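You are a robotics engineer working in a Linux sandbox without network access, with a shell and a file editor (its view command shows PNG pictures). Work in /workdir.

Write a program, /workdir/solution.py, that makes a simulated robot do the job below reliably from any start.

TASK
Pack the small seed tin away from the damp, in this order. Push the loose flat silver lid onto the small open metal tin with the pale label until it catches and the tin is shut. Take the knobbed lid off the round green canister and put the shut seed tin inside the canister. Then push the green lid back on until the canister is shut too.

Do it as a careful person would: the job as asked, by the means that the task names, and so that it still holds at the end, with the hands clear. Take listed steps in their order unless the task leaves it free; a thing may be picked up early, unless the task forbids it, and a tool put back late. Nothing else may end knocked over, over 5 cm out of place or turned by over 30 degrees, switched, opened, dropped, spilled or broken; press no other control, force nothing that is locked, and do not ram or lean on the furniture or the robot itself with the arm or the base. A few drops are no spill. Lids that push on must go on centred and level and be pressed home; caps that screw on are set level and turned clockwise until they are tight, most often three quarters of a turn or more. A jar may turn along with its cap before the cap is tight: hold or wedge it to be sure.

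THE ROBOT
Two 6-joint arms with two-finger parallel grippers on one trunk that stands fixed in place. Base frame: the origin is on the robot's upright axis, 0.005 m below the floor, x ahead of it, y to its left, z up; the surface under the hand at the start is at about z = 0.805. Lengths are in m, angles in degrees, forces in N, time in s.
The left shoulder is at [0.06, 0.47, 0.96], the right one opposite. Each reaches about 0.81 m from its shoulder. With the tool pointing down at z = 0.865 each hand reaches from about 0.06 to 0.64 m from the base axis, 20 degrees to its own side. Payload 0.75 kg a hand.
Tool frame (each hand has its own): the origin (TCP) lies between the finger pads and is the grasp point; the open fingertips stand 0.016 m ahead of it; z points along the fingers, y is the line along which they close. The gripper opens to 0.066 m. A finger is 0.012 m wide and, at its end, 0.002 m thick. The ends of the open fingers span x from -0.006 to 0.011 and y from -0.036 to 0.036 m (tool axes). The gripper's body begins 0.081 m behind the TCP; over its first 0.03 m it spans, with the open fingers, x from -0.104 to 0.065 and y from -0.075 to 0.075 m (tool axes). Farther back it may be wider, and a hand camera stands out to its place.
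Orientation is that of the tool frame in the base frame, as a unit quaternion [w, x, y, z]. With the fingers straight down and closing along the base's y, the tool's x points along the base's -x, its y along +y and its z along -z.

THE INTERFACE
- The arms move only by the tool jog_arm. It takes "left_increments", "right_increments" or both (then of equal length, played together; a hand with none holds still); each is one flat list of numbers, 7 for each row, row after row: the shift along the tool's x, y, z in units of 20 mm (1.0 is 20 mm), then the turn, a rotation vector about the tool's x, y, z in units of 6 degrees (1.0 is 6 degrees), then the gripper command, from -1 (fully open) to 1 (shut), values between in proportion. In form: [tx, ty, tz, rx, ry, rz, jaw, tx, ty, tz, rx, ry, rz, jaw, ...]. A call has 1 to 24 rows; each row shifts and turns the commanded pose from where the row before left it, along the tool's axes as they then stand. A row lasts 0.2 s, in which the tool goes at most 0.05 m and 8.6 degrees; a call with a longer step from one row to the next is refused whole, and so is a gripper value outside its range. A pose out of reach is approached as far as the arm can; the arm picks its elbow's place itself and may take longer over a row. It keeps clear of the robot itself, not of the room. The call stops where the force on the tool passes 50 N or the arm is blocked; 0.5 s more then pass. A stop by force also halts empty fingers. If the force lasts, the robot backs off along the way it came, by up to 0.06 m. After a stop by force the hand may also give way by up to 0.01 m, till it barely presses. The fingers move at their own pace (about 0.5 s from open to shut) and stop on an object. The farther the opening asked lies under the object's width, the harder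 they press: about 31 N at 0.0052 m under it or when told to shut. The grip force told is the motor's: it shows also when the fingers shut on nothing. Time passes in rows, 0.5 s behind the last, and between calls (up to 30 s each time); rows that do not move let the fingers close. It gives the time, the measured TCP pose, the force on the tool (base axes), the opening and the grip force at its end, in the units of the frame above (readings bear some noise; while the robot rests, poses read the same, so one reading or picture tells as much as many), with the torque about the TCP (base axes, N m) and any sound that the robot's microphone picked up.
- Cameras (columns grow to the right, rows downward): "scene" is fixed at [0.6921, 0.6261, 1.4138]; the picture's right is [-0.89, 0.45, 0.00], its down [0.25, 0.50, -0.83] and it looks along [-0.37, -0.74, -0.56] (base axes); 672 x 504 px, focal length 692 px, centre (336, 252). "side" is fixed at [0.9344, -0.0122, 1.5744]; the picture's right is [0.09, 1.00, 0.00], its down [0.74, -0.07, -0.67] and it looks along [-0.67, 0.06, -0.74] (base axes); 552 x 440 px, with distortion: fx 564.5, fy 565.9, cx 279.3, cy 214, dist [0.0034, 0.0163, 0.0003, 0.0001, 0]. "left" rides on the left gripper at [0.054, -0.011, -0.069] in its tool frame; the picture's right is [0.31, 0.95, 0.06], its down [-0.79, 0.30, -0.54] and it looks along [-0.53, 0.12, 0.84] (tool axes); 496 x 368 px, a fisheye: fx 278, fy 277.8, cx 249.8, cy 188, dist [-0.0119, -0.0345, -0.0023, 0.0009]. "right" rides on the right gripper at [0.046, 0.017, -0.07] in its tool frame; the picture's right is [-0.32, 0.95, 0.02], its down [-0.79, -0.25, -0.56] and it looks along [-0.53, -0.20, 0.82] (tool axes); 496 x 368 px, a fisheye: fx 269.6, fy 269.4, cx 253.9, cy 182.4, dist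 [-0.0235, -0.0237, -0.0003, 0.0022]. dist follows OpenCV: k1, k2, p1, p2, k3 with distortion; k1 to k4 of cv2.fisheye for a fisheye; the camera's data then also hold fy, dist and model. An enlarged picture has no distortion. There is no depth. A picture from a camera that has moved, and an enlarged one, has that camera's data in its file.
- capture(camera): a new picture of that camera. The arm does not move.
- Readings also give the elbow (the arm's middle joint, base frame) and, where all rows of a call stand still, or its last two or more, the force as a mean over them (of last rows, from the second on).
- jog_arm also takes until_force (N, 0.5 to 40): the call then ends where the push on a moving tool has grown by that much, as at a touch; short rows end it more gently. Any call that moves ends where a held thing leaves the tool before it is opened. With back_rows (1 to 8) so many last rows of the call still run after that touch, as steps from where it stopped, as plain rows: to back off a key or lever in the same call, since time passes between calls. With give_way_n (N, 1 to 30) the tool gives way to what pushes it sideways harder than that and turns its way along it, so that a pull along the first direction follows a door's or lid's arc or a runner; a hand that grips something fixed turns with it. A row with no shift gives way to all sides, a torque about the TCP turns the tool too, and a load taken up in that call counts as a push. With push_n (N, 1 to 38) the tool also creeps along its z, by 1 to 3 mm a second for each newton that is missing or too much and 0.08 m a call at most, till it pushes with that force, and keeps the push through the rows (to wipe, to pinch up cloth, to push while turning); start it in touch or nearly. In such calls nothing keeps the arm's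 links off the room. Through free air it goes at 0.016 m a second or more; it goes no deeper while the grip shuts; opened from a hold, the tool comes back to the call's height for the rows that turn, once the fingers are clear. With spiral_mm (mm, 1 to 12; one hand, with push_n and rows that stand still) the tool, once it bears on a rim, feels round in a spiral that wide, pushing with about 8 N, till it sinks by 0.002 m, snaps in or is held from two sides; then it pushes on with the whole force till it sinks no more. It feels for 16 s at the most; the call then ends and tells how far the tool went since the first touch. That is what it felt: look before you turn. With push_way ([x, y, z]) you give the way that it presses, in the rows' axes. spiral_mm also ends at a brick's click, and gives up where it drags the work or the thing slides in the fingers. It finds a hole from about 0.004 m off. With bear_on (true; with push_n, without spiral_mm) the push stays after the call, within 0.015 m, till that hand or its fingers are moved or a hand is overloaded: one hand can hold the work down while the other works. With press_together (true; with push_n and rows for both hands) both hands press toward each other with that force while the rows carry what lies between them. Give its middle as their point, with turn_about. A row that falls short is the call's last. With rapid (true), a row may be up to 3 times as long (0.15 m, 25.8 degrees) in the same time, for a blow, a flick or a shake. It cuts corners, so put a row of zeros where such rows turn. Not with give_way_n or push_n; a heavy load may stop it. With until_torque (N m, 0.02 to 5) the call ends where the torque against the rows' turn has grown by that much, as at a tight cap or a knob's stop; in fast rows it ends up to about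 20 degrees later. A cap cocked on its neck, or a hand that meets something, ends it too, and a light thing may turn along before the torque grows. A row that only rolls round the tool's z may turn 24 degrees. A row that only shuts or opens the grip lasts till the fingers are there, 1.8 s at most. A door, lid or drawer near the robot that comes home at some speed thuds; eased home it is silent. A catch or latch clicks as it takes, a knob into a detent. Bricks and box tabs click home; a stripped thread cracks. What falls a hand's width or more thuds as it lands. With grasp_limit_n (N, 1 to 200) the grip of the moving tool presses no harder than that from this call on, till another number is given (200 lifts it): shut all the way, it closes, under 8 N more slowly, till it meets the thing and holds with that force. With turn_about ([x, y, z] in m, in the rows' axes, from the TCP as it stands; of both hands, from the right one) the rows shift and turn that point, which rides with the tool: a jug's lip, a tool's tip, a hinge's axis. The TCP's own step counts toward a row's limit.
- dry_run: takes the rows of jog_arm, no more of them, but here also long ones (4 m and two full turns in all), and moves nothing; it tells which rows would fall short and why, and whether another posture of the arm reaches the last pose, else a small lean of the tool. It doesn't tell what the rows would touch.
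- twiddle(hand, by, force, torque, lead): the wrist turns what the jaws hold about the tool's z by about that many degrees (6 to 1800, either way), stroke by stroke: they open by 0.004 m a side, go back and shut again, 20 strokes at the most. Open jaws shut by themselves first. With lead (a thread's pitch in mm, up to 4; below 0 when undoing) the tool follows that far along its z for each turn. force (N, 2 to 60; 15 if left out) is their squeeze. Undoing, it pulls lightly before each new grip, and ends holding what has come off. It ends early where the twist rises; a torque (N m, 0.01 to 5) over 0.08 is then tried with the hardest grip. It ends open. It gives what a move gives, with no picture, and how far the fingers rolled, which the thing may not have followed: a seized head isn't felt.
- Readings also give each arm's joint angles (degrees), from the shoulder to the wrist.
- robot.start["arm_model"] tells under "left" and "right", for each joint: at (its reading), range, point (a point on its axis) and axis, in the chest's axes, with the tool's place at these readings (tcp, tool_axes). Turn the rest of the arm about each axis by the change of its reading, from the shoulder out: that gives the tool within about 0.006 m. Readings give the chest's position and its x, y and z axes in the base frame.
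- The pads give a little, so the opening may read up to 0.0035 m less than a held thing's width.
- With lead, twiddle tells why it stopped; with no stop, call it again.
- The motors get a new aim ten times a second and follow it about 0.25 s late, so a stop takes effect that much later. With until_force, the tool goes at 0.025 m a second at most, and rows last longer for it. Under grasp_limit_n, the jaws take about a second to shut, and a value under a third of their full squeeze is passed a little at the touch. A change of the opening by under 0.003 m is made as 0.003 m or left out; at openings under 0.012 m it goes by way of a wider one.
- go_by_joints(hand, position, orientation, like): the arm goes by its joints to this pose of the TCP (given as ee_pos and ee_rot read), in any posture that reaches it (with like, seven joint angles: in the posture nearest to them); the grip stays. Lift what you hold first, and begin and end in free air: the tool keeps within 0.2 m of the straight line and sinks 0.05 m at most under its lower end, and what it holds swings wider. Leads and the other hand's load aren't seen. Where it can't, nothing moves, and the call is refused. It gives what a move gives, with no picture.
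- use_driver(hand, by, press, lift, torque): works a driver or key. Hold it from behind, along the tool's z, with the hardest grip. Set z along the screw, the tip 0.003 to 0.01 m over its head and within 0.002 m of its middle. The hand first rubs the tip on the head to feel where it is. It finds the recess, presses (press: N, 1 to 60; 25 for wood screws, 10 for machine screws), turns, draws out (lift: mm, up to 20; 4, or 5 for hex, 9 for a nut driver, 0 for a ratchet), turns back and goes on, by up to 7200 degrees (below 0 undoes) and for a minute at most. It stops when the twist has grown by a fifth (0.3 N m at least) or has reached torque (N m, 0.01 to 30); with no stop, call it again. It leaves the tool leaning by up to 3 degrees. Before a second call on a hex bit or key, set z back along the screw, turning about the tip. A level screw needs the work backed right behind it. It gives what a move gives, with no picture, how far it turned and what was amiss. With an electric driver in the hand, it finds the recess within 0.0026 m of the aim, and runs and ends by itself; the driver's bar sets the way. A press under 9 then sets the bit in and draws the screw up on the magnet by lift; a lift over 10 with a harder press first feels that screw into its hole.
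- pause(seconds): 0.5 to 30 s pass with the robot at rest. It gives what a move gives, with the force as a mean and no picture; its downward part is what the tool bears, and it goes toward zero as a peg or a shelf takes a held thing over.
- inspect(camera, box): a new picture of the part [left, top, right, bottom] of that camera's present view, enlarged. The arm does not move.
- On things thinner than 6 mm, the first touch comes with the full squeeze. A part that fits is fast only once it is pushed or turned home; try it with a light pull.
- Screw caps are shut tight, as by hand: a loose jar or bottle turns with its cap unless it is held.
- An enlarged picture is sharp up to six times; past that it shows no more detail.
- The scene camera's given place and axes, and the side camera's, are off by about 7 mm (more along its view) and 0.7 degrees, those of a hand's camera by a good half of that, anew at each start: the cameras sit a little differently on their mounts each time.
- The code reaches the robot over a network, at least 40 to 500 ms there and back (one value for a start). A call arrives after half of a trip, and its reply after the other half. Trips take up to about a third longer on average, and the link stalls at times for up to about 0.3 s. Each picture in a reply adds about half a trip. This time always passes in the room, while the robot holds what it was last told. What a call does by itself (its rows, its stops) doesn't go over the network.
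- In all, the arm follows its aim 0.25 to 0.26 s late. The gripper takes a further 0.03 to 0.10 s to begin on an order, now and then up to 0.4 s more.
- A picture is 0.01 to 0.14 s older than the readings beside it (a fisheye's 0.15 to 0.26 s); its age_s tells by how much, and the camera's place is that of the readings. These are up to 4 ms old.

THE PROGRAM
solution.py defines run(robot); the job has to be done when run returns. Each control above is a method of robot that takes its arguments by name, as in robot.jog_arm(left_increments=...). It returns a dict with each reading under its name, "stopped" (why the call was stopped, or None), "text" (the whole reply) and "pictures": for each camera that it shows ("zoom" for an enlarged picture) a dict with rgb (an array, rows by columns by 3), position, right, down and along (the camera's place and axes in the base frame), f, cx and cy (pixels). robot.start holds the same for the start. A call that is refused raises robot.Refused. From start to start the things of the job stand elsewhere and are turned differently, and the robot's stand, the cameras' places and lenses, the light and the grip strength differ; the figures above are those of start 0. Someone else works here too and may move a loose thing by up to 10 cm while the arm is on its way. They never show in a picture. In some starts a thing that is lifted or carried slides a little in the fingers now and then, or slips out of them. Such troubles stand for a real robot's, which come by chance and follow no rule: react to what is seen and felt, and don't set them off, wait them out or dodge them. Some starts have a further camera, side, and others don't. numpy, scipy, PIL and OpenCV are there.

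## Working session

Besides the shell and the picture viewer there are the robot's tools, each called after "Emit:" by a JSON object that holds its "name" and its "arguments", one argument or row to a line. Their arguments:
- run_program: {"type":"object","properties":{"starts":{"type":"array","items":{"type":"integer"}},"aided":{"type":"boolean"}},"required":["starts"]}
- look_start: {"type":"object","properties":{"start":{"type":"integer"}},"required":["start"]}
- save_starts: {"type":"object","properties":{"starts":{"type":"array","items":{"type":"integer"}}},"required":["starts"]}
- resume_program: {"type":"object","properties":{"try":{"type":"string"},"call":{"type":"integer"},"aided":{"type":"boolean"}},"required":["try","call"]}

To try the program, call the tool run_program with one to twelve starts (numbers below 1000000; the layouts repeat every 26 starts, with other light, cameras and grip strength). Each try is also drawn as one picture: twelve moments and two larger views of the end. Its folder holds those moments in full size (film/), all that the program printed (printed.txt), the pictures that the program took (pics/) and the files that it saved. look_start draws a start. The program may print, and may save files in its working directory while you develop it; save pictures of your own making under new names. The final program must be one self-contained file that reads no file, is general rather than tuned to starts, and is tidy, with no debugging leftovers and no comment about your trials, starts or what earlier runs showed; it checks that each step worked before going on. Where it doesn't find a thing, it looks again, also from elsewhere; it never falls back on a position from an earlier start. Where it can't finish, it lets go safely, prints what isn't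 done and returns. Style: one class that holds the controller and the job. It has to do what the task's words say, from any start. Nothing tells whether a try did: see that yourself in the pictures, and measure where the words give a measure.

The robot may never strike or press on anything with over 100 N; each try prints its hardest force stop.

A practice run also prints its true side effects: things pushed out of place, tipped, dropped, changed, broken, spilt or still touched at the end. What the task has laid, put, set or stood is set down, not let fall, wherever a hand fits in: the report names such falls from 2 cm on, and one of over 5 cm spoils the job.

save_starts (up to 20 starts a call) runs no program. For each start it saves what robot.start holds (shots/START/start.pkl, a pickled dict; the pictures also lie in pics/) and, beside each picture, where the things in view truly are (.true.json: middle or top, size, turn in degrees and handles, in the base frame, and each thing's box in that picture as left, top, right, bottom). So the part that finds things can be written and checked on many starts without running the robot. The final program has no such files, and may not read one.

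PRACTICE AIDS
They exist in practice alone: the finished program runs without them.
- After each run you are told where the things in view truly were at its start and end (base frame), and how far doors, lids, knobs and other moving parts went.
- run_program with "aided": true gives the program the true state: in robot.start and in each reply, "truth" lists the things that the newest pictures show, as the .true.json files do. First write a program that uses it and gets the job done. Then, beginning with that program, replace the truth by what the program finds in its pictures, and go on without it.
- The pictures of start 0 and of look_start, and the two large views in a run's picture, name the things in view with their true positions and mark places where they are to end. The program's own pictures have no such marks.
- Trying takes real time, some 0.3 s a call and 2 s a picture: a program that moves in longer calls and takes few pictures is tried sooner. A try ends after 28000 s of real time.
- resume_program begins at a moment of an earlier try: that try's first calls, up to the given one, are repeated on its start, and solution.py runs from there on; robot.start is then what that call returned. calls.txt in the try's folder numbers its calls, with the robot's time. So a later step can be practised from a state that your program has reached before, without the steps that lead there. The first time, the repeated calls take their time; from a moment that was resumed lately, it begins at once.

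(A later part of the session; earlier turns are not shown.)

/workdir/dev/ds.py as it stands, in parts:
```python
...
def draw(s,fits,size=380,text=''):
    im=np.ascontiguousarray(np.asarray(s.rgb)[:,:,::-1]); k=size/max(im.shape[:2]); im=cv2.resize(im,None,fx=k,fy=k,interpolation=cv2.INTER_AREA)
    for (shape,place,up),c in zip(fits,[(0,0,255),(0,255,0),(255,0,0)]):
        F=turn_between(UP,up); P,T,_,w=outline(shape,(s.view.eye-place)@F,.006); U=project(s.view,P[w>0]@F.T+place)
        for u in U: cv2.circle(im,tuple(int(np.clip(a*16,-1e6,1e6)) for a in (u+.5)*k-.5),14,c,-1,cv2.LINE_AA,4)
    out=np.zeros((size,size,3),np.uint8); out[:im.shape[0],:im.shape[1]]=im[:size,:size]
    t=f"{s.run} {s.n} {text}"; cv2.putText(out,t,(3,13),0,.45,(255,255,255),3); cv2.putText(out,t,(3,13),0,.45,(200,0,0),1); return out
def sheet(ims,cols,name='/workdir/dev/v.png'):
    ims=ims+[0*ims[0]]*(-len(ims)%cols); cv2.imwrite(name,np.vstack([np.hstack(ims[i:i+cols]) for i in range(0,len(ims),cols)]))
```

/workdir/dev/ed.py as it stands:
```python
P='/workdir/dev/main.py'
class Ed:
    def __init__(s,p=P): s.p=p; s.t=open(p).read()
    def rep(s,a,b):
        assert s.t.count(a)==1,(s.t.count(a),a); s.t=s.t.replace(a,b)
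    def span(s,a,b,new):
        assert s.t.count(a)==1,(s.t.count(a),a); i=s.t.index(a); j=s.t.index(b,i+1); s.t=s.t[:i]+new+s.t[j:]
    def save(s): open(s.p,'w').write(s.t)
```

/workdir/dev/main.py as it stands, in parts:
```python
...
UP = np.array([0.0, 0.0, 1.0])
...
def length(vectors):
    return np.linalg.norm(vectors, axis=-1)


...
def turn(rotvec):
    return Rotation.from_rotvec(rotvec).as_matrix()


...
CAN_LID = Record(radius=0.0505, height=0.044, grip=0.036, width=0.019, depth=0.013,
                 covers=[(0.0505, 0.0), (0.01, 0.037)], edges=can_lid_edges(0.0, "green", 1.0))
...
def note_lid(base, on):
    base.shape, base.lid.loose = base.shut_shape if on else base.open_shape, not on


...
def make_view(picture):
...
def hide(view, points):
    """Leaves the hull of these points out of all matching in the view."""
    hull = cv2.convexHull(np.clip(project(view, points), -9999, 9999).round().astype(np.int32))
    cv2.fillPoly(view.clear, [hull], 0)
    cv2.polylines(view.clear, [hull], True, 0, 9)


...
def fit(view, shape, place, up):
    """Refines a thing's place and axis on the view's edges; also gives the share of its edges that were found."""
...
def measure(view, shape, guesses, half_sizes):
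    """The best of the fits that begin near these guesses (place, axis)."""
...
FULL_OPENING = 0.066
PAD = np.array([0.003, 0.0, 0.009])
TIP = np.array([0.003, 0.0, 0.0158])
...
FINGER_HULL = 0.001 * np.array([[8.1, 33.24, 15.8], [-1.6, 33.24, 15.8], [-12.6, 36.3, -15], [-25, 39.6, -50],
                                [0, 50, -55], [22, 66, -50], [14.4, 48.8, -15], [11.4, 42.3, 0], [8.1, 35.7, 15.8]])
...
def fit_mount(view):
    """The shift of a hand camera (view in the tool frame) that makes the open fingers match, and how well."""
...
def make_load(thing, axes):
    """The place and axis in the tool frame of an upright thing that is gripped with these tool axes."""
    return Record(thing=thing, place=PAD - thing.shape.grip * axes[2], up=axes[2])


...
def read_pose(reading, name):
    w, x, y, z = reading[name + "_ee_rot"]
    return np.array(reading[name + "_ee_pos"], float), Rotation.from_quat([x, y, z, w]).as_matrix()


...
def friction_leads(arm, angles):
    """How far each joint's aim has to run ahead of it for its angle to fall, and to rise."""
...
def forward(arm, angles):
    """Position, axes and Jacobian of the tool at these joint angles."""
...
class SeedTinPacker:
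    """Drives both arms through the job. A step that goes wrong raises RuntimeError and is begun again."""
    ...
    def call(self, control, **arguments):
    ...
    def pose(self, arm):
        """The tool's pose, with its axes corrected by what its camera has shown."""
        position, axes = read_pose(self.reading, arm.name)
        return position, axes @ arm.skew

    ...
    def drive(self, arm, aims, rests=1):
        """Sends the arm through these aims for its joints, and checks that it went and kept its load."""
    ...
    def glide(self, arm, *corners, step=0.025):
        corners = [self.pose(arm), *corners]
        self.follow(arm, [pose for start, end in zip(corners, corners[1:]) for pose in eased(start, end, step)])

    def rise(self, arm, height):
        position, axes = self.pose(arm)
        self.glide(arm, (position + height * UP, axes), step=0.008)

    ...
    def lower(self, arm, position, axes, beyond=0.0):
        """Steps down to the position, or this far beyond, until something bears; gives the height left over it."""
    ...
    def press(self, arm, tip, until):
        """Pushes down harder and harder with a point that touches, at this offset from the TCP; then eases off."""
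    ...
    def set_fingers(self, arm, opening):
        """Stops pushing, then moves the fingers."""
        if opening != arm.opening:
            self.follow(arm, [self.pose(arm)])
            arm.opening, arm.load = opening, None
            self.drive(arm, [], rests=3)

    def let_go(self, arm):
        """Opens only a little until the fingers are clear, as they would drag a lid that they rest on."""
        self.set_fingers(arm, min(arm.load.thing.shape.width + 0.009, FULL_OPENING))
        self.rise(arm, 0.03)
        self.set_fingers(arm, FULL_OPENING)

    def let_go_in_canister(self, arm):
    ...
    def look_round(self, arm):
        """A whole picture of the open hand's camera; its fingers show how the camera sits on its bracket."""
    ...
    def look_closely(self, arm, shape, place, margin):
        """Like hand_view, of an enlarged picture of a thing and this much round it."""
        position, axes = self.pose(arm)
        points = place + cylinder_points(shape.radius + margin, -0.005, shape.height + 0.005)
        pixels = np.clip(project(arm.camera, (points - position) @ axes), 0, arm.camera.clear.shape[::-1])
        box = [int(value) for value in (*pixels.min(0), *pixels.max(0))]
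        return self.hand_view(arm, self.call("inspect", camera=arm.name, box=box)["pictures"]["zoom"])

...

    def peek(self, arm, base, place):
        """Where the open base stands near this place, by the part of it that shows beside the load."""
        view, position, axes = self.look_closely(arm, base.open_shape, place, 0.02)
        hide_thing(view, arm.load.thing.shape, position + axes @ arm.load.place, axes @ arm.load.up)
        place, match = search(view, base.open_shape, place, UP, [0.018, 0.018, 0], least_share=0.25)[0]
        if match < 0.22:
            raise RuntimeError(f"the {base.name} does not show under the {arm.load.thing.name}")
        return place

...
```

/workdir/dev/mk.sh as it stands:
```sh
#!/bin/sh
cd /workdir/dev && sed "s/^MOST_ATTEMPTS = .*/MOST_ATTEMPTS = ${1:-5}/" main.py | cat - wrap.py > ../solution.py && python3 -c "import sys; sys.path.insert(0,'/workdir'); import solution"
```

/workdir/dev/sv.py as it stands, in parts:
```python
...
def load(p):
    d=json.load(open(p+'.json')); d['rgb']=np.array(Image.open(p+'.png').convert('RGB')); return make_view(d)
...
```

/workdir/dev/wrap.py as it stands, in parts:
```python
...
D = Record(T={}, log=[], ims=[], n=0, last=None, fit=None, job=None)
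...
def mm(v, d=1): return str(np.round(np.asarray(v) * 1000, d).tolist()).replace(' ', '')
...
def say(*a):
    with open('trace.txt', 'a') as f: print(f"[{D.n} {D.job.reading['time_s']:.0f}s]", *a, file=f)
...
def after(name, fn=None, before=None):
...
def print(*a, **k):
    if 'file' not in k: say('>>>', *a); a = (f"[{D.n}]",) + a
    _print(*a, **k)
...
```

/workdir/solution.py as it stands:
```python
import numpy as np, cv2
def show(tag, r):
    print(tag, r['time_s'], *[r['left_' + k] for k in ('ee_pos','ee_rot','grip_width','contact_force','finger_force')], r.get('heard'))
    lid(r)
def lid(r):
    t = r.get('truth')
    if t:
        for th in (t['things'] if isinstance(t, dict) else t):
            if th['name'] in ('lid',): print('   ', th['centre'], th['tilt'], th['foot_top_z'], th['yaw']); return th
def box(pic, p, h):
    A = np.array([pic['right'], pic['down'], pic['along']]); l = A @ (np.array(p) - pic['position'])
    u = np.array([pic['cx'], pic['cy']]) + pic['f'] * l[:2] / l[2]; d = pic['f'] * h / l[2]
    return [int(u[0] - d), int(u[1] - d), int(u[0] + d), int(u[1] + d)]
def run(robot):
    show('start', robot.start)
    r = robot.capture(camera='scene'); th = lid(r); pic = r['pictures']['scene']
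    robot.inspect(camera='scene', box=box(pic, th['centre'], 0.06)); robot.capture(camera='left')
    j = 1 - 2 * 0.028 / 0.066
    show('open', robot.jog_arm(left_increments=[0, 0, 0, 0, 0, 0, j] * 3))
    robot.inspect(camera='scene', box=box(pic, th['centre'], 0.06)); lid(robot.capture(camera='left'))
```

```bash
cd /workdir && ls runs/027_start85/pics | grep png | tr '\n' ' '; cat runs/027_start85/pics/161_zoom.json; cat runs/029_start85/pics/178_left.json; cat dev/ds.py | head -40
```

```text
000_left.png 000_right.png 000_scene.png 000_side.png 007_left.png 008_right.png 010_scene.png 011_side.png 015_zoom.png 018_zoom.png 034_zoom.png 059_zoom.png 062_zoom.png 064_zoom.png 067_zoom.png 069_zoom.png 073_zoom.png 090_zoom.png 091_zoom.png 105_zoom.png 111_zoom.png 143_zoom.png 145_zoom.png 161_zoom.png 180_zoom.png 186_left.png 187_right.png 188_scene.png 189_side.png 193_zoom.png 194_zoom.png 196_zoom.png 198_zoom.png 201_zoom.png 216_zoom.png 217_zoom.png 240_zoom.png 242_zoom.png 248_left.png 252_right.png 254_scene.png 255_side.png 259_left.png 263_right.png 265_scene.png 266_side.png 270_left.png 273_right.png 276_scene.png 277_side.png 281_left.png 284_right.png 286_scene.png 287_side.png 290_left.png 291_right.png 292_scene.png 293_side.png 296_left.png 297_right.png 298_scene.png 299_side.png 303_left.png 306_right.png 309_scene.png 310_side.png 314_left.png 317_right.png 319_scene.png 320_side.png 324_left.png 327_right.png 329_scene.png 330_side.png 334_left.png 337_right.png 339_scene.png 340_side.png {"position": [0.5945, 0.3455, 0.9249], "right": [0.0287, 0.9947, -0.0988], "down": [0.7067, 0.0497, 0.7058], "along": [0.7069, -0.0901, -0.7016], "f": 168.8, "cx": 133.7, "cy": 361.8, "age_s": 0.2}{"position": [0.5969, 0.3448, 0.9096], "right": [0.0378, 0.9964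, -0.0747], "down": [0.703, 0.0266, 0.7108], "along": [0.7103, -0.0794, -0.6994], "f": 263.5, "cx": 256.4, "cy": 189.5, "fy": 263.3, "dist": [-0.0145, -0.0234, -0.0013, 0.0011], "model": "fisheye", "age_s": 0.176}import pickle,numpy as np,sys,glob,cv2
sys.path.insert(0,'/workdir/dev')
import main as M
from main import *
np.set_printoptions(precision=3,suppress=True,linewidth=200)
def views(run,shapes=None,ns=None):
    L=pickle.load(open(run+'/log.pkl','rb')); pic=None; seen=set()
    for k,r in L:
        if k=='inspect': pic=r['pictures']['zoom']; rep=r
        if k=='view' and r['n'] not in seen and (shapes is None or r['shape'] in shapes) and (ns is None or r['n'] in ns):
            seen.add(r['n']); v=make_view(pic); v.eye,v.axes=r['eye'],r['axes']; v.clear=np.unpackbits(r['clear'])[:v.clear.size].reshape(v.clear.shape)
            yield Record(run=run.split('/')[-1],n=r['n'],view=v,shape=r['shape'],args=r['args'],rgb=pic['rgb'],truth=rep.get('truth'))
def draw(s,fits,size=380,text=''):
    im=np.ascontiguousarray(np.asarray(s.rgb)[:,:,::-1]); k=size/max(im.shape[:2]); im=cv2.resize(im,None,fx=k,fy=k,interpolation=cv2.INTER_AREA)
    for (shape,place,up),c in zip(fits,[(0,0,255),(0,255,0),(255,0,0)]):
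        F=turn_between(UP,up); P,T,_,w=outline(shape,(s.view.eye-place)@F,.006); U=project(s.view,P[w>0]@F.T+place)
        for u in U: cv2.circle(im,tuple(int(np.clip(a*16,-1e6,1e6)) for a in (u+.5)*k-.5),14,c,-1,cv2.LINE_AA,4)
    out=np.zeros((size,size,3),np.uint8); out[:im.shape[0],:im.shape[1]]=im[:size,:size]
    t=f"{s.run} {s.n} {text}"; cv2.putText(out,t,(3,13),0,.45,(255,255,255),3); cv2.putText(out,t,(3,13),0,.45,(200,0,0),1); return out
def sheet(ims,cols,name='/workdir/dev/v.png'):
    ims=ims+[0*ims[0]]*(-len(ims)%cols); cv2.imwrite(name,np.vstack([np.hstack(ims[i:i+cols]) for i in range(0,len(ims),cols)]))
```

```bash
cd /workdir && cat > dev/c85.py <<'E'
from ds import *
import json
from PIL import Image
def pic(p):
    d=json.load(open(p+'.json')); d['rgb']=np.array(Image.open(p+'.png').convert('RGB')); return d
def axes_of(q): return Rotation.from_quat([*q[1:],q[0]]).as_matrix()
p=pic('/workdir/runs/028_start85/pics/181_left'); pos,ax=np.array([0.6638,0.3483,0.8835]),axes_of([0.101,0.103,0.989,-0.018])
cam=make_view(p); cam.eye,cam.axes=(cam.eye-pos)@ax,ax.T@cam.axes
c0=make_view(pic('/workdir/runs/027_start85/pics/007_left')); c0.eye,c0.axes=cam.eye,cam.axes
sh,m=fit_mount(c0); print(sh,m); cam.eye=cam.eye+sh
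ims=[]
for f,w in (('/workdir/runs/029_start85/pics/178_left',0.0273),('/workdir/runs/028_start85/pics/181_left',0.0655)):
    p=pic(f); v=make_view(p); v.eye,v.axes=cam.eye,cam.axes
    for s in (1,-1): hide(v,(FINGER_HULL-[0,(0.066-w)/2,0])*[1,s,1])
    up=ax[2]
    g=[(PAD+[0,-(w/2-0.01),0]-0.036*u,u) for u in [turn([0,t,0])@up for t in (0,-.1,.1,.2,-.2)]]
    r=measure(v,CAN_LID,g,[.012]*3); print(r.match,r.support,'grip at',(r.place+0.036*r.up)*1000,np.degrees(r.up[:2]))
    for s in (1,-1):
        for x in (0.0081,-0.0016):
            t=np.array([x,s*w/2,0.0158])-r.place; print('tip',s,x,'height',round(t@r.up*1000,1),'radius',round(length(t-(t@r.up)*r.up)*1000,1))
    ims.append(draw(Record(rgb=p['rgb'],view=v,run='',n=0),[(CAN_LID,r.place,r.up)],700))
sheet(ims,2)
E
cd dev && python3 c85.py; grep -h "load green" ../runs/02[0145]*/trace.txt | sed 's/.*grip at //' | awk '{print $1}' | tr -d '[]' | awk -F, '{print $3}' | sort -n | awk '{a[NR]=$1} END{print NR,a[1],a[int(NR*.05)],a[int(NR/2)],a[int(NR*.95)],a[NR]}'
```

```text
[-0.    -0.003 -0.001] 0.98
0.5588675583047527 0.7846889952115566 grip at [ 2.662 -3.816  8.091] [-11.269   1.023]
tip 1 0.0081 height 27.7 radius 18.0
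tip 1 -0.0016 height 29.6 radius 18.5
tip -1 0.0081 height 27.2 radius 10.4
tip -1 -0.0016 height 29.1 radius 11.3
0.6740070980914096 0.8347826086920227 grip at [  2.71  -23.111   8.209] [-10.947   1.388]
tip 1 0.0081 height 28.9 radius 56.2
tip 1 -0.0016 height 30.7 radius 56.3
tip -1 0.0081 height 27.3 radius 10.2
tip -1 -0.0016 height 29.1 radius 11.0
144 6.0 6.6 7.9 9.5 10.3
```

View /workdir/runs/029_start85/pics/177_zoom.png

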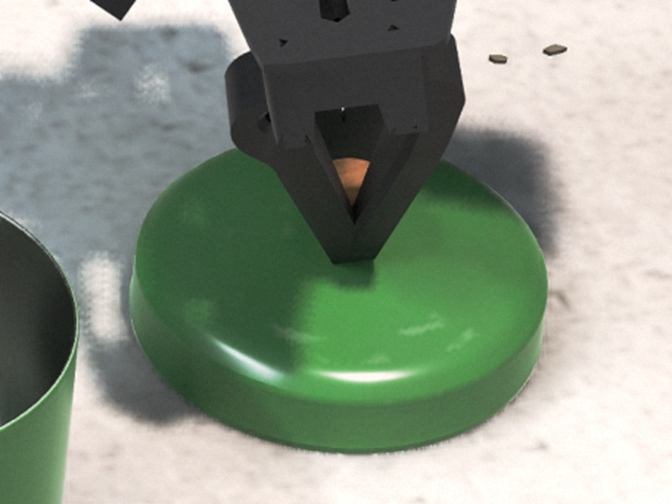

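Emit:
{"name": "save_starts", "arguments": {
  "starts": [85]
}}

```text
shots/85: start.pkl, pics/000_scene.true.json, pics/000_right.true.json, pics/000_left.true.json, pics/000_side.true.json
```

```bash
cd /workdir && cat > dev/exp85.py <<'E'


import pickle
np.set_printoptions(precision=4, suppress=True, linewidth=200)
def state(job, tag):
    r = job.reading; t = r['truth']
    th = [x for x in (t['things'] if isinstance(t, dict) else t) if x['name'] == 'lid']
    print(tag, r['left_ee_pos'], r['left_grip_width'], r['left_contact_force'], *[(x['centre'], x['tilt']) for x in th])
def setup(robot):
    start = pickle.load(open('/workdir/shots/85/start.pkl', 'rb'))
    job = SeedTinPacker(Record(start=start)); job.robot = robot; job.reading = r = robot.start
    arm = job.arms[0]; aim = read_pose(r, 'left')
    job.call("go_by_joints", hand='left', position=r["left_ee_pos"], orientation=r["left_ee_rot"], like=r["left_joint angles"])
    arm.aim = aim; state(job, 'anchored')
    return job, arm
def run(robot):
    job, arm = setup(robot)
    p, axes = job.pose(arm); low = np.array([0.6624, 0.3485, 0.8481])
    def down():
        job.glide(arm, (low + 0.008 * UP, axes), step=0.008); job.lower(arm, low, axes, beyond=0.004); state(job, 'down')
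    def free():
        job.rise(arm, 0.03); state(job, 'up'); t = job.reading['truth']
        return [x for x in (t['things'] if isinstance(t, dict) else t) if x['name'] == 'lid'][0]['centre'][2] < 0.835
    job.set_fingers(arm, 0.028); state(job, 'narrow')
    down(); arm.opening = 0.04; job.drive(arm, [], rests=3); state(job, 'opened under push')
    if free(): return
    job.set_fingers(arm, 0.028)
    down(); job.press(arm, axes @ TIP, until=lambda: (state(job, ' press'), job.reading['left_contact_force'][2] > 22)[1]); state(job, 'pressed')
    arm.opening = 0.04; job.drive(arm, [], rests=3); state(job, 'opened')
    if free(): return
E
cat dev/main.py dev/exp85.py > solution.py
```

```text
(no output)
```

Emit:
{"name": "resume_program", "arguments": {
  "try": "027_start85",
  "call": 148,
  "aided": true
}}

```text
start 85: the program ran to its end; ended at 285 s after 11 calls; force stops 0; side effects: none; picture: runs/031_start85/film.png
truly, at the start (base frame, m): marigold seed tin middle [0.539, 0.038, 0.833], turned -88.0 degrees; storage tin middle [0.517, 0.27, 0.849], turned 114.0 degrees; lid middle [0.517, 0.27, 0.902], turned 114.0 degrees; plant label middle [0.631, -0.562, 0.805], turned -112.0 degrees; ball of twine middle [0.709, -0.695, 0.839], turned -85.0 degrees; small spray bottle middle [0.703, -0.851, 0.917], turned 115.0 degrees; small spray bottle trigger middle [0.716, -0.879, 0.985], turned to -0.0 degrees (shut 0.0, open 20.0); grow bag rim middle [0.425, 0.651, 0.997]
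truly, at the end (base frame, m): marigold seed tin middle [0.471, 0.001, 0.833], turned -99.0 degrees; storage tin middle [0.518, 0.268, 0.849], turned 116.0 degrees; lid middle [0.661, 0.342, 0.826], turned 124.0 degrees; dry leaf middle [0.649, 0.479, 0.805], turned -22.0 degrees; dry leaf middle [0.693, 0.503, 0.807], turned -10.0 degrees; bark crumb middle [0.588, 0.487, 0.805], turned -38.0 degrees; measuring spoon middle [0.857, 0.226, 0.809], turned 23.0 degrees; mycorrhizae pouch middle [0.814, 0.026, 0.859], turned -116.0 degrees; black nursery pot middle [0.828, 0.684, 0.897], turned -33.0 degrees; blueberry plant middle [0.846, 0.674, 1.065], turned -85.0 degrees; open grow bag middle [0.425, 0.651, 0.881], turned -85.0 degrees; tin lid middle [0.471, 0.001, 0.859], turned -80.0 degrees; grow bag rim middle [0.425, 0.651, 0.997]; pouch top middle [0.876, -0.005, 0.931]
truly, parts that move: small spray bottle trigger turns from 0 (shut) to 20 (open) degrees: -0 at the start, -0 to -0 on the way, -0 at the end
anchored [0.6627, 0.3484, 0.8777] 0.0655 [2.7, -0.4, 4.2] ([0.656, 0.326, 0.855], 0)
narrow [0.6606, 0.3489, 0.8727] 0.0276 [-27.5, 5.7, -2.7] ([0.659, 0.344, 0.85], 1)
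down [0.6629, 0.3477, 0.8477] 0.0278 [12.8, -2.2, 16.5] ([0.66, 0.343, 0.826], 0)
opened under push [0.6643, 0.3523, 0.8481] 0.0395 [10.6, -1.5, 15.5] ([0.661, 0.342, 0.826], 0)
up [0.665, 0.3515, 0.8828] 0.0398 [0.7, 0.3, -8.2] ([0.661, 0.342, 0.826], 0)
```

```bash
cd /workdir/dev && python3 - <<'E'
from ed import *
e=Ed()
e.rep('''        self.set_fingers(arm, min(arm.load.thing.shape.width + 0.009, FULL_OPENING))
        self.rise(arm, 0.03)
        self.set_fingers(arm, FULL_OPENING)
''','''        load, rest = arm.load, self.pose(arm)
        self.set_fingers(arm, min(load.thing.shape.width + 0.009, FULL_OPENING))
        self.rise(arm, 0.03)
        while load.thing is self.can.lid and self.came_along(arm, load):
            self.peel_off(arm, load, rest)
        self.set_fingers(arm, FULL_OPENING)

    def peel_off(self, arm, load, rest):
        """Pushes a lid that clings to a finger back on its rest and opens wider; when fully open, takes it again."""
        if arm.opening + 0.012 > FULL_OPENING:
            self.set_fingers(arm, 0.0)
            arm.load = load
            note_lid(load.thing.base, on=False)
            raise RuntimeError(f"the {load.thing.name} clings to a finger")
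        self.lower(arm, *rest, beyond=0.004)
        arm.opening += 0.012
        self.drive(arm, [], rests=3)
        self.rise(arm, 0.03)
''')
e.rep('''    def peek(self, arm, base, place):''','''    def came_along(self, arm, load):
        """Whether a thing that was let go shows at the height of the risen fingers rather than below them."""
        shape, (position, axes) = load.thing.shape, self.pose(arm)
        between = position + axes @ load.place - 0.014 * UP
        view = self.look_closely(arm, shape, between, 0.03)[0]
        return measure(view, shape, [(between, axes @ load.up)], [0.024] * 3).place[2] > between[2]

    def peek(self, arm, base, place):''')
e.save()
e=Ed('/workdir/dev/wrap.py')
e.rep("TR = []\n","""def on_along(s, r, arm, load):
    p, R = s.pose(arm); say(' along', r, mm(D.fit.place - p - R @ load.place), f"m{D.fit.match:.2f} s{D.fit.support:.2f}")
after('came_along', on_along)
TR = []
""")
e.save()
e=Ed('/workdir/dev/exp85.py')
e.t=e.t[:e.t.index('def run(robot)')]+'''
_measure = measure
def measure(*a):
    r = _measure(*a); print('  fit', (r.place - a[2][0][0]) * 1000, r.match, r.support); return r
def run(robot):
    start = pickle.load(open('/workdir/shots/85/start.pkl', 'rb'))
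    job = SeedTinPacker(Record(start=start, capture=lambda **k: start, Refused=KeyError)); arm = job.arms[0]; job.look_round(arm)
    job.robot = robot; job.reading = r = robot.start
    angles = job.angles(arm); arm.aim = forward(arm, angles + friction_leads(arm, angles).mean(0))[:2]
    arm.opening = 0.0; arm.load = make_load(job.can.lid, job.pose(arm)[1])
    drive = job.drive
    job.drive = lambda *a, **k: (drive(*a, **k), state(job, 'drive'))
    job.let_go(arm)
'''
e.save()
E
cat main.py exp85.py > ../solution.py
```

```text
(no output)
```

Emit:
{"name": "resume_program", "arguments": {
  "try": "027_start85",
  "call": 144,
  "aided": true
}}

```text
start 85: the program ran to its end; ended at 286 s after 17 calls; force stops 0; side effects: none; picture: runs/032_start85/film.png
truly, at the start (base frame, m): marigold seed tin middle [0.539, 0.038, 0.833], turned -88.0 degrees; storage tin middle [0.517, 0.27, 0.849], turned 114.0 degrees; lid middle [0.517, 0.27, 0.902], turned 114.0 degrees; plant label middle [0.631, -0.562, 0.805], turned -112.0 degrees; ball of twine middle [0.709, -0.695, 0.839], turned -85.0 degrees; small spray bottle middle [0.703, -0.851, 0.917], turned 115.0 degrees; small spray bottle trigger middle [0.716, -0.879, 0.985], turned to -0.0 degrees (shut 0.0, open 20.0); grow bag rim middle [0.425, 0.651, 0.997]
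truly, at the end (base frame, m): marigold seed tin middle [0.471, 0.001, 0.833], turned -99.0 degrees; storage tin middle [0.518, 0.268, 0.849], turned 116.0 degrees; lid middle [0.658, 0.342, 0.826], turned 126.0 degrees; dry leaf middle [0.649, 0.479, 0.805], turned -22.0 degrees; dry leaf middle [0.693, 0.503, 0.807], turned -10.0 degrees; bark crumb middle [0.588, 0.487, 0.805], turned -38.0 degrees; measuring spoon middle [0.857, 0.226, 0.809], turned 23.0 degrees; mycorrhizae pouch middle [0.814, 0.026, 0.859], turned -116.0 degrees; black nursery pot middle [0.828, 0.684, 0.897], turned -33.0 degrees; blueberry plant middle [0.846, 0.674, 1.065], turned -85.0 degrees; open grow bag middle [0.425, 0.651, 0.881], turned -85.0 degrees; tin lid middle [0.471, 0.001, 0.859], turned -80.0 degrees; grow bag rim middle [0.425, 0.651, 0.997]; pouch top middle [0.876, -0.005, 0.931]
truly, parts that move: small spray bottle trigger turns from 0 (shut) to 20 (open) degrees: -0 at the start, -0 to -0 on the way, -0 at the end
drive [0.6618, 0.3462, 0.8481] 0.0195 [18.1, -2.5, 12.8] ([0.661, 0.345, 0.826], 0)
drive [0.6625, 0.349, 0.8479] 0.0273 [17.0, -1.9, 12.9] ([0.66, 0.345, 0.826], 0)
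drive [0.662, 0.3501, 0.8685] 0.0276 [-7.5, 2.0, -6.2] ([0.66, 0.346, 0.846], 1)
  fit [-0.986  -5.3578 14.6077] 0.577073488525952 0.8939393939348791
drive [0.6623, 0.3477, 0.8662] 0.0276 [26.1, -4.3, 0.3] ([0.66, 0.343, 0.844], 0)
drive [0.6609, 0.3461, 0.8593] 0.0276 [18.0, -3.7, -3.4] ([0.659, 0.341, 0.837], 1)
drive [0.6606, 0.3454, 0.8478] 0.0273 [7.3, -0.3, 14.7] ([0.658, 0.341, 0.826], 0)
drive [0.6617, 0.3451, 0.8474] 0.0276 [3.9, 0.4, 18.8] ([0.659, 0.341, 0.826], 0)
drive [0.6618, 0.3452, 0.8473] 0.0276 [11.5, -2.9, 20.8] ([0.659, 0.341, 0.826], 0)
drive [0.6619, 0.3452, 0.8472] 0.0276 [6.8, -0.5, 21.7] ([0.659, 0.341, 0.826], 0)
drive [0.6618, 0.3453, 0.8472] 0.0276 [1.0, -0.7, 25.0] ([0.659, 0.341, 0.826], 0)
drive [0.6618, 0.3453, 0.8473] 0.0276 [-28.4, 3.4, 19.3] ([0.659, 0.341, 0.826], 0)
drive [0.6627, 0.3499, 0.8477] 0.0395 [-25.1, 6.3, 19.3] ([0.659, 0.34, 0.826], 0)
drive [0.6619, 0.3507, 0.8658] 0.0395 [-3.1, 1.0, -6.9] ([0.658, 0.342, 0.826], 0)
  fit [ -3.1243 -10.1092  -2.7017] 0.6065034182535277 0.9066666666626371
drive [0.6618, 0.3507, 0.8674] 0.0395 [-17.6, 2.9, -4.6] ([0.658, 0.342, 0.826], 0)
drive [0.662, 0.3506, 0.8677] 0.0655 [-19.5, 3.6, -3.4] ([0.658, 0.342, 0.826], 0)
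```

```bash
cd /workdir/dev && python3 - <<'E'
from ed import *
e=Ed()
e.rep("self.came_along(arm, load):","self.came_along(arm, load, rest):")
e.span("    def came_along(self","    def peek(",'''    def came_along(self, arm, load, rest):
        """Whether a thing that was let go with the tool at the rest pose has risen with the hand."""
        shape, (position, axes) = load.thing.shape, self.pose(arm)
        halfway = (position + rest[0]) / 2 + axes @ load.place
        view = self.look_closely(arm, shape, halfway, 0.03)[0]
        return measure(view, shape, [(halfway, axes @ load.up)], [0.024] * 3).place[2] > halfway[2]

''')
e.save()
e=Ed('/workdir/dev/wrap.py')
e.rep("def on_along(s, r, arm, load):","def on_along(s, r, arm, load, rest):")
e.rep("say(' along', r,","say(' along', r, 'rise', mm((p - rest[0])[2]),")
e.save()
E
./mk.sh 6
```

```text
(no output)
```

Emit:
{"name": "run_program", "arguments": {
  "starts": [93,94,95,96,97,98,99,100,101,102,103,104]
}}

```text
start 93: the program ran to its end; ended at 445 s after 235 calls; force stops 0; side effects: none; picture: runs/033_start93/film.png
truly, at the start (base frame, m): marigold seed tin middle [0.539, -0.013, 0.827], turned -12.0 degrees; storage tin middle [0.609, 0.155, 0.843], turned -73.0 degrees; lid middle [0.609, 0.155, 0.896], turned -73.0 degrees; tin lid middle [0.511, -0.27, 0.805], turned -123.0 degrees; grow bag rim middle [0.436, 0.533, 0.991]; open grow bag middle [0.436, 0.533, 0.875], turned -84.0 degrees
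truly, at the end (base frame, m): marigold seed tin middle [0.624, 0.146, 0.831], turned 6.0 degrees; storage tin middle [0.616, 0.153, 0.843], turned -73.0 degrees; grow bag rim middle [0.436, 0.533, 0.991]; open grow bag middle [0.436, 0.533, 0.875], turned -84.0 degrees; lid middle [0.616, 0.153, 0.896], turned -72.0 degrees; tin lid middle [0.624, 0.146, 0.857], turned -86.0 degrees
[235] The shut seed tin is in the shut canister.

start 94: the program ran to its end; ended at 444 s after 255 calls; force stops 0; side effects: none; picture: runs/033_start94/film.png
truly, at the start (base frame, m): marigold seed tin middle [0.494, -0.062, 0.822], turned -149.0 degrees; storage tin middle [0.425, 0.12, 0.838], turned 42.0 degrees; lid middle [0.425, 0.12, 0.891], turned 42.0 degrees; tin lid middle [0.46, -0.237, 0.799], turned -36.0 degrees
truly, at the end (base frame, m): marigold seed tin middle [0.433, 0.108, 0.826], turned -128.0 degrees; storage tin middle [0.43, 0.112, 0.838], turned 41.0 degrees; lid middle [0.43, 0.112, 0.891], turned 42.0 degrees; tin lid middle [0.433, 0.108, 0.852], turned -2.0 degrees; grow bag rim middle [0.494, 0.56, 0.986]; open grow bag middle [0.494, 0.561, 0.869], turned -93.0 degrees
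[49] Setback: the silver lid does not show where it was.
[71] Setback: the silver lid does not show where it was.
[255] The shut seed tin is in the shut canister.

start 95: the program ran to its end; ended at 552 s after 261 calls; force stops 0; side effects: none; picture: runs/033_start95/film.png
truly, at the start (base frame, m): marigold seed tin middle [0.406, -0.001, 0.828], turned -64.0 degrees; storage tin middle [0.401, 0.141, 0.844], turned 81.0 degrees; lid middle [0.401, 0.141, 0.897], turned 81.0 degrees; tin lid middle [0.428, -0.234, 0.806], turned -150.0 degrees
truly, at the end (base frame, m): marigold seed tin middle [0.406, 0.132, 0.832], turned -61.0 degrees; storage tin middle [0.404, 0.133, 0.844], turned 81.0 degrees; lid middle [0.404, 0.133, 0.897], turned 80.0 degrees; tin lid middle [0.406, 0.132, 0.858], turned -90.0 degrees; grow bag rim middle [0.501, 0.567, 0.992]; open grow bag middle [0.501, 0.568, 0.876], turned -95.0 degrees
[45] Setback: the right arm does not reach that far.
[261] The shut seed tin is in the shut canister.

start 96: the program ran to its end; ended at 423 s after 217 calls; force stops 0; side effects: none; picture: runs/033_start96/film.png
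truly, at the start (base frame, m): marigold seed tin middle [0.568, -0.018, 0.839], turned 30.0 degrees; storage tin middle [0.563, 0.165, 0.855], turned 102.0 degrees; lid middle [0.563, 0.165, 0.908], turned 102.0 degrees; small spray bottle trigger middle [0.706, -0.796, 0.99], turned to -0.0 degrees (shut 0.0, open 20.0); small spray bottle middle [0.693, -0.768, 0.922], turned 115.0 degrees; tin lid middle [0.483, -0.065, 0.816], turned -27.0 degrees; ball of twine middle [0.724, -0.651, 0.845], turned -38.0 degrees; plant label middle [0.627, -0.494, 0.811], turned -80.0 degrees
truly, at the end (base frame, m): marigold seed tin middle [0.579, 0.156, 0.843], turned 35.0 degrees; storage tin middle [0.568, 0.162, 0.855], turned 102.0 degrees; lid middle [0.568, 0.162, 0.908], turned 102.0 degrees; tin lid middle [0.579, 0.156, 0.869], turned -13.0 degrees
truly, parts that move: small spray bottle trigger turns from 0 (shut) to 20 (open) degrees: -0 at the start, -0 to -0 on the way, -0 at the end
[16] Setback: the seed tin does not show where it was.
[217] The shut seed tin is in the shut canister.

start 97: the program ran to its end; ended at 586 s after 297 calls; force stops 1, the hardest at 50 N; side effects: none; picture: runs/033_start97/film.png
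truly, at the start (base frame, m): marigold seed tin middle [0.444, -0.112, 0.832], turned -133.0 degrees; storage tin middle [0.47, 0.102, 0.848], turned -94.0 degrees; lid middle [0.47, 0.102, 0.901], turned -94.0 degrees; tin lid middle [0.451, -0.292, 0.81], turned -101.0 degrees
truly, at the end (base frame, m): storage tin middle [0.472, 0.095, 0.848], turned -93.0 degrees; lid middle [0.472, 0.095, 0.9], turned -92.0 degrees; tin lid middle [0.473, 0.095, 0.862], turned 18.0 degrees; grow bag rim middle [0.557, 0.506, 0.996]; open grow bag middle [0.557, 0.507, 0.88], turned -97.0 degrees
[52] Setback: the seed tin does not show where it was.
[237] Setback: the left arm was stopped: stopped in row 1 (left hand): the force on the tool passed its limit at 50 N (the readings are from after the stop); the commanded pose is now the measured one.
[297] The shut seed tin is in the shut canister.

start 98: the program ran to its end; ended at 396 s after 200 calls; force stops 0; side effects: none; picture: runs/033_start98/film.png
truly, at the start (base frame, m): marigold seed tin middle [0.441, 0.003, 0.827], turned 41.0 degrees; storage tin middle [0.546, 0.13, 0.843], turned 90.0 degrees; tin lid middle [0.418, -0.129, 0.804], turned -96.0 degrees; lid middle [0.546, 0.13, 0.896], turned 90.0 degrees
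truly, at the end (base frame, m): marigold seed tin middle [0.562, 0.12, 0.831], turned 55.0 degrees; storage tin middle [0.556, 0.127, 0.843], turned 92.0 degrees; lid middle [0.555, 0.126, 0.895], turned 91.0 degrees; tin lid middle [0.562, 0.12, 0.857], turned -73.0 degrees; potting scoop middle [0.555, -0.354, 0.819], turned -83.0 degrees; bark crumb middle [0.589, 0.31, 0.799], turned 129.0 degrees
[200] The shut seed tin is in the shut canister.

start 99: the program ran to its end; ended at 443 s after 243 calls; force stops 0; side effects: none; picture: runs/033_start99/film.png
truly, at the start (base frame, m): marigold seed tin middle [0.533, 0.034, 0.83], turned 161.0 degrees; storage tin middle [0.432, 0.278, 0.846], turned -32.0 degrees; lid middle [0.432, 0.278, 0.899], turned -32.0 degrees; plant label middle [0.569, -0.416, 0.802], turned -108.0 degrees; ball of twine middle [0.669, -0.564, 0.836], turned -102.0 degrees; small spray bottle middle [0.67, -0.754, 0.914], turned 115.0 degrees; tin lid middle [0.457, -0.052, 0.808], turned -81.0 degrees; potting scoop middle [0.743, -0.32, 0.822], turned 6.0 degrees
truly, at the end (base frame, m): marigold seed tin middle [0.44, 0.276, 0.834], turned 175.0 degrees; storage tin middle [0.44, 0.275, 0.846], turned -31.0 degrees; lid middle [0.44, 0.275, 0.899], turned -33.0 degrees; tin lid middle [0.44, 0.276, 0.86], turned -65.0 degrees
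[13] Setback: the seed tin does not show where it was.
[243] The shut seed tin is in the shut canister.

start 100: the program ran to its end; ended at 446 s after 245 calls; force stops 0; side effects: none; picture: runs/033_start100/film.png
truly, at the start (base frame, m): marigold seed tin middle [0.53, -0.099, 0.83], turned 83.0 degrees; storage tin middle [0.454, 0.182, 0.846], turned 1.0 degrees; lid middle [0.454, 0.182, 0.899], turned 1.0 degrees; tin lid middle [0.454, -0.215, 0.807], turned -72.0 degrees; grow bag rim middle [0.44, 0.591, 0.993]
truly, at the end (base frame, m): marigold seed tin middle [0.471, 0.172, 0.834], turned 105.0 degrees; storage tin middle [0.461, 0.174, 0.846], turned 3.0 degrees; lid middle [0.461, 0.174, 0.899], turned 0.0 degrees; tin lid middle [0.471, 0.172, 0.86], turned -50.0 degrees; grow bag rim middle [0.44, 0.591, 0.993]; open grow bag middle [0.44, 0.592, 0.877], turned -90.0 degrees
[13] Setback: the seed tin does not show where it was.
[245] The shut seed tin is in the shut canister.

start 101: the program ran to its end; ended at 416 s after 214 calls; force stops 0; side effects: none; picture: runs/033_start101/film.png
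truly, at the start (base frame, m): marigold seed tin middle [0.499, -0.022, 0.836], turned 38.0 degrees; storage tin middle [0.599, 0.153, 0.852], turned 92.0 degrees; lid middle [0.599, 0.153, 0.905], turned 92.0 degrees
truly, at the end (base frame, m): marigold seed tin middle [0.601, 0.141, 0.84], turned 56.0 degrees; storage tin middle [0.604, 0.146, 0.852], turned 91.0 degrees; lid middle [0.604, 0.146, 0.904], turned 92.0 degrees; tin lid middle [0.601, 0.141, 0.866], turned -53.0 degrees; grow bag rim middle [0.484, 0.595, 0.999]
[214] The shut seed tin is in the shut canister.

start 102: the program ran to its end; ended at 401 s after 258 calls; force stops 0; side effects: none; picture: runs/033_start102/film.png
truly, at the start (base frame, m): marigold seed tin middle [0.512, -0.085, 0.838], turned -163.0 degrees; storage tin middle [0.496, 0.155, 0.854], turned -114.0 degrees; lid middle [0.496, 0.155, 0.907], turned -114.0 degrees; tin lid middle [0.4, -0.194, 0.816], turned -133.0 degrees
truly, at the end (base frame, m): marigold seed tin middle [0.504, 0.146, 0.842], turned -125.0 degrees; storage tin middle [0.502, 0.148, 0.854], turned -112.0 degrees; lid middle [0.502, 0.148, 0.907], turned -113.0 degrees; tin lid middle [0.504, 0.146, 0.868], turned -96.0 degrees; grow bag rim middle [0.426, 0.604, 1.002]; open grow bag middle [0.427, 0.604, 0.886], turned -91.0 degrees
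[258] The shut seed tin is in the shut canister.

start 103: the program ran to its end; ended at 415 s after 242 calls; force stops 0; side effects: none; picture: runs/033_start103/film.png
truly, at the start (base frame, m): marigold seed tin middle [0.434, -0.107, 0.834], turned -96.0 degrees; storage tin middle [0.464, 0.069, 0.85], turned 7.0 degrees; lid middle [0.464, 0.069, 0.903], turned 7.0 degrees; tin lid middle [0.462, -0.242, 0.811], turned -88.0 degrees
truly, at the end (base frame, m): marigold seed tin middle [0.478, 0.052, 0.838], turned -81.0 degrees; storage tin middle [0.468, 0.059, 0.85], turned 8.0 degrees; lid middle [0.468, 0.059, 0.903], turned 9.0 degrees; tin lid middle [0.478, 0.052, 0.864], turned -57.0 degrees; grow bag rim middle [0.54, 0.554, 0.998]
[242] The shut seed tin is in the shut canister.

start 104: the program ran to its end; ended at 435 s after 257 calls; force stops 0; side effects: none; picture: runs/033_start104/film.png
truly, at the start (base frame, m): marigold seed tin middle [0.548, -0.152, 0.834], turned 11.0 degrees; storage tin middle [0.526, 0.196, 0.85], turned 8.0 degrees; lid middle [0.526, 0.196, 0.903], turned 8.0 degrees; ball of twine middle [0.603, -0.749, 0.84], turned -31.0 degrees; small spray bottle trigger middle [0.629, -0.918, 0.985], turned to -0.0 degrees (shut 0.0, open 20.0); small spray bottle middle [0.617, -0.889, 0.917], turned 112.0 degrees; plant label middle [0.583, -0.594, 0.806], turned -55.0 degrees; tin lid middle [0.451, -0.155, 0.811], turned -57.0 degrees
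truly, at the end (base frame, m): marigold seed tin middle [0.555, 0.205, 0.838], turned 53.0 degrees; storage tin middle [0.549, 0.214, 0.85], turned 4.0 degrees; lid middle [0.549, 0.214, 0.903], turned 4.0 degrees; tin lid middle [0.555, 0.205, 0.864], turned -23.0 degrees; grow bag rim middle [0.436, 0.628, 0.998]
truly, parts that move: small spray bottle trigger turns from 0 (shut) to 20 (open) degrees: -0 at the start, -0 to -0 on the way, -0 at the end
[98] Setback: the fingers did not shut on the canister.
[257] The shut seed tin is in the shut canister.
```

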